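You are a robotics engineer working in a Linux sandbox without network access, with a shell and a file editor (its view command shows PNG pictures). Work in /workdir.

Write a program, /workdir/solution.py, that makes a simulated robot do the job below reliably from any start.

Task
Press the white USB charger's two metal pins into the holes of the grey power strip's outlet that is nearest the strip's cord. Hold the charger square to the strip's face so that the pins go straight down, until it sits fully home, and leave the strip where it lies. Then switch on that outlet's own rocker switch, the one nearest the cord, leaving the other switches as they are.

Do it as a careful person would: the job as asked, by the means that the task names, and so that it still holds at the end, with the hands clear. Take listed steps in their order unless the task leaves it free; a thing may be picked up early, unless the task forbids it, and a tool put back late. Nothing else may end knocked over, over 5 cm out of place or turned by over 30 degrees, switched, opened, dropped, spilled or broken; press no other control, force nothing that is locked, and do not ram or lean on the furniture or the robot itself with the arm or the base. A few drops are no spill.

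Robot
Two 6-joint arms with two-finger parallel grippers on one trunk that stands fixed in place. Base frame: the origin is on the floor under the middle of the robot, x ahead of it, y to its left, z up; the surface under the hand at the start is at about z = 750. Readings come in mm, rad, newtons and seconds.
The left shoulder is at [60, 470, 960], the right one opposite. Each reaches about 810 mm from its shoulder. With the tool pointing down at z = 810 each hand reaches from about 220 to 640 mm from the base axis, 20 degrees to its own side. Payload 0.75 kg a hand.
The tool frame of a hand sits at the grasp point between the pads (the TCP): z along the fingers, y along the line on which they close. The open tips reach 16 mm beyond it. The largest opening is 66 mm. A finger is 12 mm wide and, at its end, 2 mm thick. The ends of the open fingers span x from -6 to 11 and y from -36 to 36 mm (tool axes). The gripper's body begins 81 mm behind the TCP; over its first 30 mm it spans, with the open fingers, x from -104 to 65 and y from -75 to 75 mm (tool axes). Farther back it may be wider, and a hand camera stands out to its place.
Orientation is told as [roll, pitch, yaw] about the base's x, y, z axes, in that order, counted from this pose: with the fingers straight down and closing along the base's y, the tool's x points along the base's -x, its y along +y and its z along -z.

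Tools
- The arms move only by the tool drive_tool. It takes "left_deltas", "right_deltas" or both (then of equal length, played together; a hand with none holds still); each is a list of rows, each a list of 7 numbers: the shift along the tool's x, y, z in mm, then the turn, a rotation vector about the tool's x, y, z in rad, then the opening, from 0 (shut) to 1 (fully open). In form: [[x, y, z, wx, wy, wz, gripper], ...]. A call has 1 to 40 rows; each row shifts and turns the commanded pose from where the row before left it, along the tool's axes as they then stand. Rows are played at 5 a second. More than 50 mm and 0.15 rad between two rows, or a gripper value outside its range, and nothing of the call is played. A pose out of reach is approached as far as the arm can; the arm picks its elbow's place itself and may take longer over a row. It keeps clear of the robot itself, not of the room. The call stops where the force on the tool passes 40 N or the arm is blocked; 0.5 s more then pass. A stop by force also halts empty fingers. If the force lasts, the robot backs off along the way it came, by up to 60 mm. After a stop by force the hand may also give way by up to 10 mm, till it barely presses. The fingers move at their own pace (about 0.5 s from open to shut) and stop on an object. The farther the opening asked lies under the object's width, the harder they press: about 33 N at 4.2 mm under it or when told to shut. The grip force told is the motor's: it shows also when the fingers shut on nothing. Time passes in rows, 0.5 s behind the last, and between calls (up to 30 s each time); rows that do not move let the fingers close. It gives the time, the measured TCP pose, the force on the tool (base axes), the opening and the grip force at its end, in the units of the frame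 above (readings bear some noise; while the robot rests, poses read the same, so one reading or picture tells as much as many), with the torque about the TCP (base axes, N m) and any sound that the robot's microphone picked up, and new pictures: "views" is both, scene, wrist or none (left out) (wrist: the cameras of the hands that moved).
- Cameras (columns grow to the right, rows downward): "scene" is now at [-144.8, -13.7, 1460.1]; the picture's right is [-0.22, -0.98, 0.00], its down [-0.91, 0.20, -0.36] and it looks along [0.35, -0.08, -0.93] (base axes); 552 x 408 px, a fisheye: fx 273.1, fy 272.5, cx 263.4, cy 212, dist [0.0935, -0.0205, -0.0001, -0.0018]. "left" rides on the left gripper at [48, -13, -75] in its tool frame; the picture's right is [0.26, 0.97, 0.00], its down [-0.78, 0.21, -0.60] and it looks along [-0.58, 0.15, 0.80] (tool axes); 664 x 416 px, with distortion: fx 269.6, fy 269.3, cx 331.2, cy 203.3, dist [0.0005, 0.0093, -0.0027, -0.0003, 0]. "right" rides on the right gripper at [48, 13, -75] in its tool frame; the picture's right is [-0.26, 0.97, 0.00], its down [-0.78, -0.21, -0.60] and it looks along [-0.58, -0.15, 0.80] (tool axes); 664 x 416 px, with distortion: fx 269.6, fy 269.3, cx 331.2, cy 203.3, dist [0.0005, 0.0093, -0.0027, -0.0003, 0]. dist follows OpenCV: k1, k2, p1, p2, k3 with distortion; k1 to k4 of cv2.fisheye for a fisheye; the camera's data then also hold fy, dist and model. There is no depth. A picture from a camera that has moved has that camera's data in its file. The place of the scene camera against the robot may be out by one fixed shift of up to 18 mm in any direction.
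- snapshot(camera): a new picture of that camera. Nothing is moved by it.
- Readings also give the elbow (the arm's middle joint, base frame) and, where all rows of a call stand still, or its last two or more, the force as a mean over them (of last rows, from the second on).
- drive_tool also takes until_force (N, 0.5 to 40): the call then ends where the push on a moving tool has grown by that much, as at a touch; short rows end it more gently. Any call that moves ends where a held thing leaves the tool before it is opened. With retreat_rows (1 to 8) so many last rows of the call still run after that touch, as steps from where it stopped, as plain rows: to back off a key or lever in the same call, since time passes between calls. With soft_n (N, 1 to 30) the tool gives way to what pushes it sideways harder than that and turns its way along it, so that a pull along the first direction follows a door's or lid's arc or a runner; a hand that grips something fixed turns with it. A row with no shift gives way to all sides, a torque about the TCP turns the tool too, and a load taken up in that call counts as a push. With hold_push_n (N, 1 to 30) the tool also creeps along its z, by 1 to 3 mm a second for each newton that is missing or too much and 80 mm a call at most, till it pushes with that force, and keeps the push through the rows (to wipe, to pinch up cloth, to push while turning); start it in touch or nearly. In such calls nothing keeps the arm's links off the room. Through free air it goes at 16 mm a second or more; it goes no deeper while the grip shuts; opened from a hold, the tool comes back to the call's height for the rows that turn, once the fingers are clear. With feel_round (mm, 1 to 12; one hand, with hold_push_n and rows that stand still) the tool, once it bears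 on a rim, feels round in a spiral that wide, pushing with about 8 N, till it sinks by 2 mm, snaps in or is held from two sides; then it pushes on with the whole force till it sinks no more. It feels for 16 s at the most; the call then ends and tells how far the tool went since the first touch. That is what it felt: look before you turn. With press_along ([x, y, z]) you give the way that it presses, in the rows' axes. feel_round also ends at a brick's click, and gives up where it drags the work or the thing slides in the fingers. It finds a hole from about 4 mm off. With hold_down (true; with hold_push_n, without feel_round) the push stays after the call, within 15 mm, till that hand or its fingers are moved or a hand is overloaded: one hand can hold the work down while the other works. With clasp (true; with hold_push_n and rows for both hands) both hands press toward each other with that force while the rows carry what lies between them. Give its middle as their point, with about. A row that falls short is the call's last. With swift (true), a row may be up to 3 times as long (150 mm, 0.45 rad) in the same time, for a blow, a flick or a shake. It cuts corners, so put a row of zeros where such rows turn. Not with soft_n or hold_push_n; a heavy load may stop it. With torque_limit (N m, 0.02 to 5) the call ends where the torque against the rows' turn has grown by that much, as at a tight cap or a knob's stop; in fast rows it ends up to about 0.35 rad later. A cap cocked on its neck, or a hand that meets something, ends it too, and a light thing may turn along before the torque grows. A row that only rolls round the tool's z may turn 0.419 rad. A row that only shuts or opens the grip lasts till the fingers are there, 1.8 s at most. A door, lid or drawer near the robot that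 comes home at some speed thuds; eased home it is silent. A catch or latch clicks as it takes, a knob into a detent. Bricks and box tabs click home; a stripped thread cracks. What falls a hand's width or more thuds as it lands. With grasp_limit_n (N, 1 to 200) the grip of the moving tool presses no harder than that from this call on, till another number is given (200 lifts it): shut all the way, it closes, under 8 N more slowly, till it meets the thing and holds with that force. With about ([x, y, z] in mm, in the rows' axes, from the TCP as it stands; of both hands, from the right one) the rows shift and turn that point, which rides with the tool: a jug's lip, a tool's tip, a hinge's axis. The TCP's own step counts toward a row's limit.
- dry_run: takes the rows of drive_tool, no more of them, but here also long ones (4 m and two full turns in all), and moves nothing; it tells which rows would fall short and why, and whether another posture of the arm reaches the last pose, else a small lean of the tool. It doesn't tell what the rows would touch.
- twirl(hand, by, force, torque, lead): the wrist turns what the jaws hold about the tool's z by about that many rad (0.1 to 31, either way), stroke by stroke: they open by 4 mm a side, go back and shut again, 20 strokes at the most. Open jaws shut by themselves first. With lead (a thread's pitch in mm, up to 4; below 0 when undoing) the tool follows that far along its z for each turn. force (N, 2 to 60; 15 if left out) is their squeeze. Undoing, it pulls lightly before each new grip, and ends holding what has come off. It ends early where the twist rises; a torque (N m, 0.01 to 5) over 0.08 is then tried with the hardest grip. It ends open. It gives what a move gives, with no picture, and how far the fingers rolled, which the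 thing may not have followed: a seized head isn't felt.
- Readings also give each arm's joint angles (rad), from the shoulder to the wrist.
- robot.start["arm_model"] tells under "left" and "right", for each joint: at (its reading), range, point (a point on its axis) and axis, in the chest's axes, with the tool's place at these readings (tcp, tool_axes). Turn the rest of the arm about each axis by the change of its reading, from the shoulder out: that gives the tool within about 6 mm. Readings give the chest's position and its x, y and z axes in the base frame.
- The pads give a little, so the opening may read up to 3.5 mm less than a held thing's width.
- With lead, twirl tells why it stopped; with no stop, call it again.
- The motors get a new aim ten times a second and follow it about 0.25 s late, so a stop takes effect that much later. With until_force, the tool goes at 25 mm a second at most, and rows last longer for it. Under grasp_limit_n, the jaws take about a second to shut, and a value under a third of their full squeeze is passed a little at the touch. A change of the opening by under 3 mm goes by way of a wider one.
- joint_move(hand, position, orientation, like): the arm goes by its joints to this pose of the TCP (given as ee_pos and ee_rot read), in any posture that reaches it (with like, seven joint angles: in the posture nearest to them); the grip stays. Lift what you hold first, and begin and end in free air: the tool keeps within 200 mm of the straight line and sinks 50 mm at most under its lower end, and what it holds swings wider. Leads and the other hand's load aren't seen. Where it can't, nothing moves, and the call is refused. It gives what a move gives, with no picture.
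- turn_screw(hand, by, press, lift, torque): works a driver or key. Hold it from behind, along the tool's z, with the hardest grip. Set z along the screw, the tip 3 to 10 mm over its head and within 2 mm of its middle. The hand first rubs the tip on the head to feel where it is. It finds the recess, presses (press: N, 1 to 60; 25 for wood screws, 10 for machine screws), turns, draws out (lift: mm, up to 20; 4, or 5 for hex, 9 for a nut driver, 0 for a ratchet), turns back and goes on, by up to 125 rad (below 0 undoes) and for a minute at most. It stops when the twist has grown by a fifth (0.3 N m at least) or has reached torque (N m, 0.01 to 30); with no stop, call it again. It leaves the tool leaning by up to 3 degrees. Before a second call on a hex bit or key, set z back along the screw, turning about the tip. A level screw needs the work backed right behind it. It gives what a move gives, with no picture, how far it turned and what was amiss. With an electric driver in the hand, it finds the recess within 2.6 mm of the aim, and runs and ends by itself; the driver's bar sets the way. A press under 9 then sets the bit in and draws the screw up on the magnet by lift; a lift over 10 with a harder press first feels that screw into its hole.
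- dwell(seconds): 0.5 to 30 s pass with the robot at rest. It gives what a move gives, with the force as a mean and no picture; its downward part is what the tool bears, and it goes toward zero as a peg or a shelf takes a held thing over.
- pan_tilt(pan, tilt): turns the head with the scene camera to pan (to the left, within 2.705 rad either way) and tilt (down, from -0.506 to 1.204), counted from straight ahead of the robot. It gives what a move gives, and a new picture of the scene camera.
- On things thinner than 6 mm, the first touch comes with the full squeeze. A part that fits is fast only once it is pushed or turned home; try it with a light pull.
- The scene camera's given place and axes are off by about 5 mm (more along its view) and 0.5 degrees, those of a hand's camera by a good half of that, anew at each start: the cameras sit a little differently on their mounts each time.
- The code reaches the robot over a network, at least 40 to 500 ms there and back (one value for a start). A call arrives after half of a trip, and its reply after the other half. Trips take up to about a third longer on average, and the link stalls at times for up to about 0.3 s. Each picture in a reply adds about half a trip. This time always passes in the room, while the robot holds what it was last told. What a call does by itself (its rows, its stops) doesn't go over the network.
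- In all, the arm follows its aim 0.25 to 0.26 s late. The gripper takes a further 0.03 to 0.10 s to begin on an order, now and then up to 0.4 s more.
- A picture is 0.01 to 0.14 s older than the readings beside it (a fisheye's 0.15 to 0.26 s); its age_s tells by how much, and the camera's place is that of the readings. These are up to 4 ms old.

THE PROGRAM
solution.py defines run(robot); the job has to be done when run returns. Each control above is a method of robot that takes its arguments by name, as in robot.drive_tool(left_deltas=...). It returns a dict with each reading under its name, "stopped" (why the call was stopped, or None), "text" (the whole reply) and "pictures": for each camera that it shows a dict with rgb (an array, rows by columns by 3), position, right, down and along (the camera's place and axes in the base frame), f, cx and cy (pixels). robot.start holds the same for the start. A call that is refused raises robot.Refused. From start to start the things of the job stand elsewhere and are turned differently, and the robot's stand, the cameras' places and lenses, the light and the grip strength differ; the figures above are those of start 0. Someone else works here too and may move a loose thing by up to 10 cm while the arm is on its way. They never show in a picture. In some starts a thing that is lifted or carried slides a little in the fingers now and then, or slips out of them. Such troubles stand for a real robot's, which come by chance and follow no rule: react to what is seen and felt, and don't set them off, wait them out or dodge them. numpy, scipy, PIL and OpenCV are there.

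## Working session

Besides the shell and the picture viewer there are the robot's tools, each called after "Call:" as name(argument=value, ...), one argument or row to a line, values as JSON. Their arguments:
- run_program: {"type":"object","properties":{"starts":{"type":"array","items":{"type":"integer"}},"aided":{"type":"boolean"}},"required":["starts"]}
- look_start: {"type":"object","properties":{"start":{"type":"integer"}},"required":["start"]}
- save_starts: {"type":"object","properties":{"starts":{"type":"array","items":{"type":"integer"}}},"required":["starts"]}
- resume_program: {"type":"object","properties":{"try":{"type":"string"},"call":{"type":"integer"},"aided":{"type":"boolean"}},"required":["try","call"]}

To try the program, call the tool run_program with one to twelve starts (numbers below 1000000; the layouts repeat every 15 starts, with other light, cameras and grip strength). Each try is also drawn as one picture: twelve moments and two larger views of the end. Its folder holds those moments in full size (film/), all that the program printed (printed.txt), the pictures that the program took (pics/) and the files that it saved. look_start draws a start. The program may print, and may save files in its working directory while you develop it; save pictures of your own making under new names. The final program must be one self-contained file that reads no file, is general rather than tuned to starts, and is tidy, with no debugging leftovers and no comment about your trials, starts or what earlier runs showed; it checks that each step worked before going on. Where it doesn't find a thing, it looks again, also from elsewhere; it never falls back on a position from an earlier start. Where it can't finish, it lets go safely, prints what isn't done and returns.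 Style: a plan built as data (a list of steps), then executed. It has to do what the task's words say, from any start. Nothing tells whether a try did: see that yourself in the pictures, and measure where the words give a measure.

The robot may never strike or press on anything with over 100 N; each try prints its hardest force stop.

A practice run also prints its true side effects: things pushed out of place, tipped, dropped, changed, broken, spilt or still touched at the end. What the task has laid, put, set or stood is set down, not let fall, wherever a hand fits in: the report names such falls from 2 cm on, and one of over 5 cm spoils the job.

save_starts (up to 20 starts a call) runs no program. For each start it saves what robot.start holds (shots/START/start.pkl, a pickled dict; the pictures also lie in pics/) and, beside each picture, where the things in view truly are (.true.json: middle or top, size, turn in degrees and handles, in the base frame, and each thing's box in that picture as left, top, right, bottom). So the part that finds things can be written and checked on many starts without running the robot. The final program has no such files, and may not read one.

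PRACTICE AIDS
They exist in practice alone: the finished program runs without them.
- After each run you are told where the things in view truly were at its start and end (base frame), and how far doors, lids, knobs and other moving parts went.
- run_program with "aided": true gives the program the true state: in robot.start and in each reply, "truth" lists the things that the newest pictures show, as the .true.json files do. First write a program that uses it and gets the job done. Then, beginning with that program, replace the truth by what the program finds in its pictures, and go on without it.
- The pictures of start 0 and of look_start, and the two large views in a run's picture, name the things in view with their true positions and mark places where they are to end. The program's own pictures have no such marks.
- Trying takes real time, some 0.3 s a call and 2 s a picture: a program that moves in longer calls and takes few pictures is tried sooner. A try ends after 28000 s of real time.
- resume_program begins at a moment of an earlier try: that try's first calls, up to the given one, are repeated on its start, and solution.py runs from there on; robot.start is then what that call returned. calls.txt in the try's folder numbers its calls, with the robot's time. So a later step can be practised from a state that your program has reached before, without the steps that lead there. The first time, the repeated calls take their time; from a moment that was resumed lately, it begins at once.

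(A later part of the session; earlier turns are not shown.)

```bash
cd /workdir; sed -n 1,420p solution.py
```

```text
"""Plug the USB charger into the outlet nearest the strip's cord and switch that outlet on.

The arms calibrate themselves on the strip's hole pattern. The charger is then found, laid handy
if need be, taken with a leaning hand, turned pins down and steered into the holes by the hand's
camera. Lengths are in mm, angles in rad, poses are 4 x 4 matrices in the base frame.

Strip frame: origin on the face, between the two pin holes of the outlet nearest the cord; x away
from the cord, y away from the rockers, z up. Charger frame: origin between the roots of the pins,
z toward its back; it coincides with the strip frame when the charger is home.
"""
from collections import namedtuple
from contextlib import suppress
from copy import copy
from itertools import product

import cv2
import numpy as np
from scipy.ndimage import (distance_transform_edt, gaussian_filter1d, map_coordinates,
                           maximum_filter1d)
from scipy.optimize import least_squares
from scipy.spatial.transform import Rotation

X, Y, Z = np.eye(3)
DEG = np.pi / 180
TABLE_Z = 750.0

STRIP_HEIGHT = 33.0
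STRIP_BOX = ((-77, -50.5, -STRIP_HEIGHT), (235, 13.5, 0))
ROCKERS_BOX = ((-10, -43, 0), (182, -31, 5.5))
CORD_BOX = ((-120, -28, -STRIP_HEIGHT), (-77, -9, -8))
OUTLET_PITCH = 43.0
HOLES = np.array([(OUTLET_PITCH * k + x, y, 0) for k in range(5)
                  for x, y in ((-9.5, 0), (9.5, 0), (0, -15))])
LAMPS = np.array([(OUTLET_PITCH * k, -37, 3.5) for k in range(5)])
ROCKER_END = np.array([5.5, -37, 3.0])  # where the rocker is pressed, as it stands once it is on
ROCKER_TILT = 11 * DEG

BODY_MIDDLE = np.array([0, -6.6, 20.0])
BODY_HALF = np.array([16, 19, 20.0])
BODY_ROUNDING = 5.5
PIN_X, PIN_LENGTH, PIN_RADIUS = 9.5, 13.0, 1.75

FULL_GAP = 66.0
FINGER = ((16, -3.5, 8.5, 2), (4, -8, 12, 6), (-10, -14, 16, 10), (-20, -19, 19, 13),
          (-30, -23, 23, 16), (-52, -30, 30, 22), (-80, -24, 24, 22))  # z, x from and to, thickness
PLATFORM_BOX = ((-400, -700, 0), (176, 700, 835))
WORK_AREA = ((200, -420), (760, 460))


class Trouble(Exception):
    """A step did not give the result that it checks for."""


# ---------------------------------------------------------------- geometry

def pose(rotation=np.eye(3), position=(0, 0, 0)):
    rotation, position = np.asarray(rotation, float), np.asarray(position, float)
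    result = np.zeros(np.broadcast_shapes(rotation.shape[:-2], position.shape[:-1]) + (4, 4))
    result[..., :3, :3], result[..., :3, 3], result[..., 3, 3] = rotation, position, 1
    return result


def shift(vector):
    return pose(position=vector)


def turn(vector):
    vector = np.asarray(vector, float)
    matrices = Rotation.from_rotvec(vector.reshape(-1, 3)).as_matrix()
    return pose(matrices.reshape(vector.shape[:-1] + (3, 3)))


def spin(axis, angle):
    cross, angle = np.cross(np.eye(3), axis), np.asarray(angle, float)[..., None, None]
    return pose(np.eye(3) + np.sin(angle) * cross + (1 - np.cos(angle)) * (cross @ cross))


def inv(frame):
    rotation = np.swapaxes(frame[..., :3, :3], -1, -2)
    return pose(rotation, -(rotation @ frame[..., :3, 3:])[..., 0])


def carry(frame, points):
    """Points of a frame, told in the frame's parent."""
    points = np.asarray(points, float)
    if points.ndim == 1:
        return frame[..., :3, :3] @ points + frame[..., :3, 3]
    return points @ np.swapaxes(frame[..., :3, :3], -1, -2) + frame[..., None, :3, 3]


def pack(frame):
    """A pose as six numbers: shift, then rotation vector."""
    turns = Rotation.from_matrix(frame[..., :3, :3].reshape(-1, 3, 3)).as_rotvec()
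    return np.concatenate([frame[..., :3, 3], turns.reshape(frame.shape[:-2] + (3,))], axis=-1)


def unpack(six):
    return shift(six[..., :3]) @ turn(six[..., 3:])


def norm(vectors):
    return np.linalg.norm(vectors, axis=-1)


def unit(vectors):
    return vectors / norm(vectors)[..., None]


def apart(first, second):
    """Distance and angle between two poses."""
    six = pack(inv(first) @ second)
    return norm(six[..., :3]), norm(six[..., 3:])


def facing(z, y):
    """The orientation with this z axis whose y axis lies nearest to the given one."""
    z = unit(np.asarray(z, float))
    x = unit(np.cross(y, z))
    return pose(np.stack([x, np.cross(z, x), z], axis=-1))


def flat_pose(x, y, z, heading):
    return shift((x, y, z)) @ spin(Z, heading)


def heading_of(frame):
    return np.arctan2(frame[1, 0], frame[0, 0])


def box_corners(box):
    return np.array(list(product(*np.transpose(box))), float)


def circle(middle, radius):
    return middle + radius * spin(Z, np.arange(24) * 15 * DEG)[:, :3, 0]


def box_distance(points, box):
    low, high = np.asarray(box, float)
    beyond = np.maximum(low - points, points - high)
    return norm(np.maximum(beyond, 0)) + np.minimum(beyond.max(axis=-1), 0)


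def body_distance(points):
    """Distance from the charger's rounded body, for points in the charger frame."""
    core = BODY_HALF - BODY_ROUNDING
    return box_distance(points, (BODY_MIDDLE - core, BODY_MIDDLE + core)) - BODY_ROUNDING


def charger_parts():
    """Points on the charger's three convex parts: the body and the two pins."""
    k = np.arange(400) + 0.5
    height, around = 1 - k / 200, np.pi * (1 + 5 ** 0.5) * k
    radius = np.sqrt(1 - height ** 2)
    ball = np.column_stack([radius * np.cos(around), radius * np.sin(around), height])
    body = BODY_MIDDLE + np.sign(ball) * (BODY_HALF - BODY_ROUNDING) + BODY_ROUNDING * ball
    pin = np.where(ball[:, 2:] < 0, PIN_RADIUS * (ball + Z) - PIN_LENGTH * Z,
                   PIN_RADIUS * ball * (1, 1, 0))
    return body, pin - PIN_X * X, pin + PIN_X * X


PARTS = charger_parts()
CHARGER_POINTS = np.vstack(PARTS)
PIN_TIPS = np.array([(-PIN_X, 0, -PIN_LENGTH), (PIN_X, 0, -PIN_LENGTH)])
UPS = (Y, -Y, X, -X, -Z)  # the charger's directions that point up when it lies flat
PROPPED = np.array([0, 0.5, 0.866])  # the same when it rests on its pins and an edge
SEATS = np.array([pose(), spin(Z, np.pi)])  # the two ways in which the pins fit the outlet


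def middle_height(up):
    """Height of the body's middle over the ground when the charger's direction `up` is on top."""
    return ((BODY_MIDDLE - CHARGER_POINTS) @ up).max()


def resting(up, middle, heading):
    """Pose of the charger with its direction `up` on top and the body's middle at that place."""
    level = inv(facing(up, Y if abs(up[2]) > 0.5 else Z))
    return shift(middle) @ spin(Z, heading) @ level @ shift(-BODY_MIDDLE)


# ---------------------------------------------------------------- pictures

def camera_place(data):
    axes = np.column_stack([data["right"], data["down"], data["along"]])
    return pose(Rotation.from_matrix(axes).as_matrix(), data["position"])


def disc(size):
    return cv2.getStructuringElement(cv2.MORPH_ELLIPSE, (size, size))


def sample(image, pixels):
    return map_coordinates(image, [pixels[..., 1], pixels[..., 0]], order=1, mode="nearest")


class Picture:
    """A picture, its camera, and colour maps told against the table's colour.

    `warm` (log red/blue) is raised on the charger and much more on its pins; `pink` (log
    red/green) is lowered on the strip. Neither is changed much by shadows.
    """

    DARK = 42

    def __init__(self, data, place, tone=None):
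        self.data, self.place = data, place
        self.rgb = np.asarray(data["rgb"], np.float32)
        self.focal = np.array([data["f"], data.get("fy", data["f"])])
        self.centre = np.array([data["cx"], data["cy"]])
        soft = cv2.GaussianBlur(self.rgb, (0, 0), 0.8) + 4
        self.light = soft.mean(axis=2)
        warm, pink = np.log(soft[..., 0] / soft[..., 2]), np.log(soft[..., 0] / soft[..., 1])
        self.tone = self._table_tone(warm, pink) if tone is None else tone
        self.warm, self.pink = warm - self.tone[0], pink - self.tone[1]
        self.hidden = np.zeros(self.light.shape)

    def _table_tone(self, warm, pink):
        (x0, y0), (x1, y1) = WORK_AREA
        grid = np.array(list(product(range(x0 + 40, x1, 8), range(y0, y1, 8), [TABLE_Z])))
        pixels = self.see(grid)
        pixels = pixels[self.shows(pixels)]
        pixels = pixels[sample(self.light, pixels) > 1.3 * self.DARK]
        if len(pixels) < 100:
            raise Trouble("too little of the table is in view")
        return np.median(sample(warm, pixels)), np.median(sample(pink, pixels))

    def project(self, points):
        """Pixels of points given in the camera's frame."""
        x, y = np.moveaxis(points[..., :2] / np.maximum(points[..., 2:], 1.0), -1, 0)
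        k, r2 = self.data.get("dist", np.zeros(5)), x * x + y * y
        if self.data.get("model") == "fisheye":
            radius = np.sqrt(r2) + 1e-9
            angle = np.arctan(radius)
            scale = angle * np.polyval([*k[3::-1], 1], angle ** 2) / radius
            bent = x * scale, y * scale
        else:
            scale = 1 + r2 * (k[0] + r2 * (k[1] + r2 * k[4]))
            bent = (x * scale + 2 * k[2] * x * y + k[3] * (r2 + 2 * x * x),
                    y * scale + 2 * k[3] * x * y + k[2] * (r2 + 2 * y * y))
        return np.clip(np.stack(bent, axis=-1), -8, 8) * self.focal + self.centre

    def see(self, points):
        """Pixels of points given in the base frame."""
        return self.project(carry(inv(self.place), points))

    def shows(self, pixels, border=3):
        size = np.array(self.light.shape[::-1])
        return np.all((pixels >= border) & (pixels < size - border), axis=-1)

    def on_level(self, pixels, z):
        """Where the rays through these pixels meet the level z."""
        rays = np.concatenate([(pixels - self.centre) / self.focal, np.ones((len(pixels), 1))], 1)
        for _ in range(8):
            rays[:, :2] += (pixels - self.project(rays)) / self.focal
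        rays = rays @ self.place[:3, :3].T
        eye = self.place[:3, 3]
        return eye + rays * (z - eye[2]) / np.minimum(rays[:, 2:], -0.02)

    def cover(self, pixels):
        """Mask of the convex hull of these pixels."""
        mask = np.zeros(self.light.shape, np.uint8)
        cv2.fillConvexPoly(mask, cv2.convexHull(np.round(pixels * 8).astype(np.int32)), 1, shift=3)
        return mask

    def mask_fingers(self, mount, gap):
        """Marks the dark pixels that lie where the fingers stand at this opening."""
        hull = hand_points(gap)
        for side in (-1, 1):
            finger = carry(inv(mount), hull[(hull[:, 2] > -60) & (side * hull[:, 1] > 0)])
            core = self.cover(self.project(finger[finger[:, 2] > 5]))
            self.hidden[self.light < self.DARK * (cv2.dilate(core, disc(21)) + 0.5 * core)] = 1

    def mask_charger(self, charger):
        """Marks the pixels of a charger at this pose in the camera's frame."""
        for part in PARTS:
            self.hidden[self.cover(self.project(carry(charger, part))) > 0] = 1


def blobs(mask):
    """The pixels of each connected part of a mask."""
    count, labels = cv2.connectedComponents(mask.astype(np.uint8))
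    rows, columns = np.nonzero(labels)
    pixels, owner = np.column_stack([columns, rows]), labels[rows, columns]
    return [pixels[owner == k] for k in range(1, count)]


# ---------------------------------------------------------------- finding the strip

Sighting = namedtuple("Sighting", "pose spread holes")


def dark_spots(picture):
    """Centres of the small dark spots that lie on a bright, even ground."""
    ground = cv2.morphologyEx(picture.light, cv2.MORPH_CLOSE, disc(25))
    depth = 1 - picture.light / ground
    _, labels, stats, _ = cv2.connectedComponentsWithStats((depth > 0.3).astype(np.uint8))
    spots = []
    for label, (x, y, width, height, area) in enumerate(stats):
        if not (3 <= area and 0.4 * width * height <= area and max(width, height) < 28
                and picture.shows(np.array([(x, y), (x + width, y + height)])).all()):
            continue
        window = np.s_[y - 3:y + height + 3, x - 3:x + width + 3]
        near = cv2.dilate((labels[window] == label).astype(np.uint8), disc(5))
        around = picture.light[window][cv2.dilate(near, disc(3)) > near]
        level = np.median(around)
        if (level < 0.6 * picture.DARK or np.percentile(around, 5) < 0.68 * level
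                or picture.hidden[window][near > 0].any()):
            continue
        moments = cv2.moments(np.maximum(0.88 - picture.light[window] / level, 0) * near)
        if moments["m00"] > 1:
            spots.append((x - 3 + moments["m10"] / moments["m00"],
                          y - 3 + moments["m01"] / moments["m00"]))
    return np.reshape(spots, (-1, 2))


def strip_guesses(points):
    """Level poses of the strip that lay most holes on these points, the best first."""
    flat, model = points[:, 0] + 1j * points[:, 1], HOLES[:, 0] + 1j * HOLES[:, 1]
    steps = (flat[None] - flat[:, None]) / OUTLET_PITCH
    first, second = np.nonzero(abs(np.log(abs(steps) + 1e-9)) < 0.25)
    scale = np.repeat(steps[first, second], 12)
    origin = np.repeat(flat[first], 12) - scale * np.tile(model[:12], len(first))
    laid = origin[:, None] + scale[:, None] * model
    misses = np.minimum(abs(laid[..., None] - flat).min(axis=2), 7).sum(axis=1)
    guesses = []
    for k in np.argsort(misses):
        if all(abs(laid[k] - other).max() > 15 for other, _ in guesses):
            guesses.append((laid[k], flat_pose(origin[k].real, origin[k].imag, points[0, 2],
                                               np.angle(scale[k]))))
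        if len(guesses) == 8:
            break
    return guesses


def fit_strip(picture, spots, guess, laid, slack=(99, 99, 99, 0.3, 0.3, 0.3), fewest=6):
    """Fits the hole pattern to the spots, beginning with the holes laid at the given pixels."""
    start = inv(picture.place) @ guess
    six = np.zeros(6)
    for reach in (8, 4, 2, 1, 0.5):
        gaps = norm(laid[:, None] - spots)
        nearest = gaps.argmin(axis=1)
        used = (gaps.min(axis=1) < reach) & (gaps.argmin(axis=0)[nearest] == np.arange(len(laid)))
        if used.sum() < fewest or np.ptp(HOLES[used, 1]) == 0:
            return None

        def misses(six):
            seen = picture.project(carry(start @ unpack(six), HOLES[used]))
            return np.concatenate([(seen - spots[nearest[used]]).ravel(), 0.1 * six / slack])

        fit = least_squares(misses, six, loss="soft_l1", f_scale=reach / 3, x_scale="jac")
        six = fit.x
        laid = picture.project(carry(start @ unpack(six), HOLES))
    spread = np.linalg.inv(fit.jac.T @ fit.jac) * 0.1 ** 2
    return Sighting(start @ unpack(six), spread, used)


def sight_strip(picture, level, expected=None):
    """The strip's pose in the camera's frame, from its holes, or None."""
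    spots = dark_spots(picture)
    points = picture.on_level(spots, level)
    near = norm(points - picture.place[:3, 3]) < 600
    spots, points = spots[near], points[near]
    if len(spots) < 6:
        return None
    best, best_score = None, 5.5
    for laid, guess in strip_guesses(points):
        laid = np.column_stack([laid.real, laid.imag, np.full(len(laid), level)])
        sighting = fit_strip(picture, spots, guess, picture.see(laid))
        if sighting is None or (picture.place @ sighting.pose)[2, 2] < np.cos(14 * DEG):
            continue
        pixels = picture.project(carry(sighting.pose, HOLES))
        blank = (~sighting.holes & picture.shows(pixels, 10) & (sample(picture.warm, pixels) < 0.05)
                 & (sample(picture.light, pixels) > 1.5 * picture.DARK))
        score = sighting.holes.sum() - blank.sum()
        if expected is not None and apart(expected, picture.place @ sighting.pose)[0] < 15:
            score += 1.5
        if score > best_score:
            best, best_score = sighting, score
    return best


def track_strip(picture, expected):
    """The same for a strip that lies within some millimetres of the expected pose."""
    spots = dark_spots(picture)
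    if len(spots) < 4:
        return None
    guesses = shift(list(product(range(-7, 8), range(-7, 8), [0]))) @ expected
    laid = picture.see(carry(guesses, HOLES))
    best = np.minimum(norm(laid[:, :, None] - spots).min(axis=2), 4).sum(axis=1).argmin()
    return fit_strip(picture, spots, guesses[best], laid[best], (4, 4, 1.5, 0.01, 0.01, 0.02), 4)


def lamp_lit(picture, strip):
    """Whether the lamp in the outlet's own rocker shines, or None if it is not in view."""
    pixels = picture.see(carry(strip, circle(LAMPS[0], 4.5)))
    if not picture.shows(pixels).all() or sample(picture.hidden, pixels).any():
        return None
    between = LAMPS[:4] * (1, 1, 0) + OUTLET_PITCH / 2 * X
    face = sample(picture.light, picture.see(carry(strip, between))).max()
    return bool(picture.light[picture.cover(pixels) > 0].max() > min(1.55 * face, 235))


# ---------------------------------------------------------------- finding the charger

Match = namedtuple("Match", "pose body pins")
FINE = (3, 2, 2, 2)  # pixels within which edges are sought, in turn
COARSE = (10, 7, 5, *FINE)


def outline(picture, charger, with_pins):
    """Visible points of the charger's outline, their outward normals, and which are on pins."""
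    eye = inv(charger)[:3, 3]
    found = []
    for index, part in enumerate(PARTS if with_pins else PARTS[:1]):
        pixels = picture.project(carry(charger, part))
        hull = cv2.convexHull(pixels.astype(np.float32), returnPoints=False)[:, 0]
        hull = np.append(hull, hull[0])
        sides = np.diff(pixels[hull], axis=0)
        walked = np.concatenate([[0], np.cumsum(norm(sides))])
        steps = np.arange(0, walked[-1], 1.5 if index else 2.5)
```

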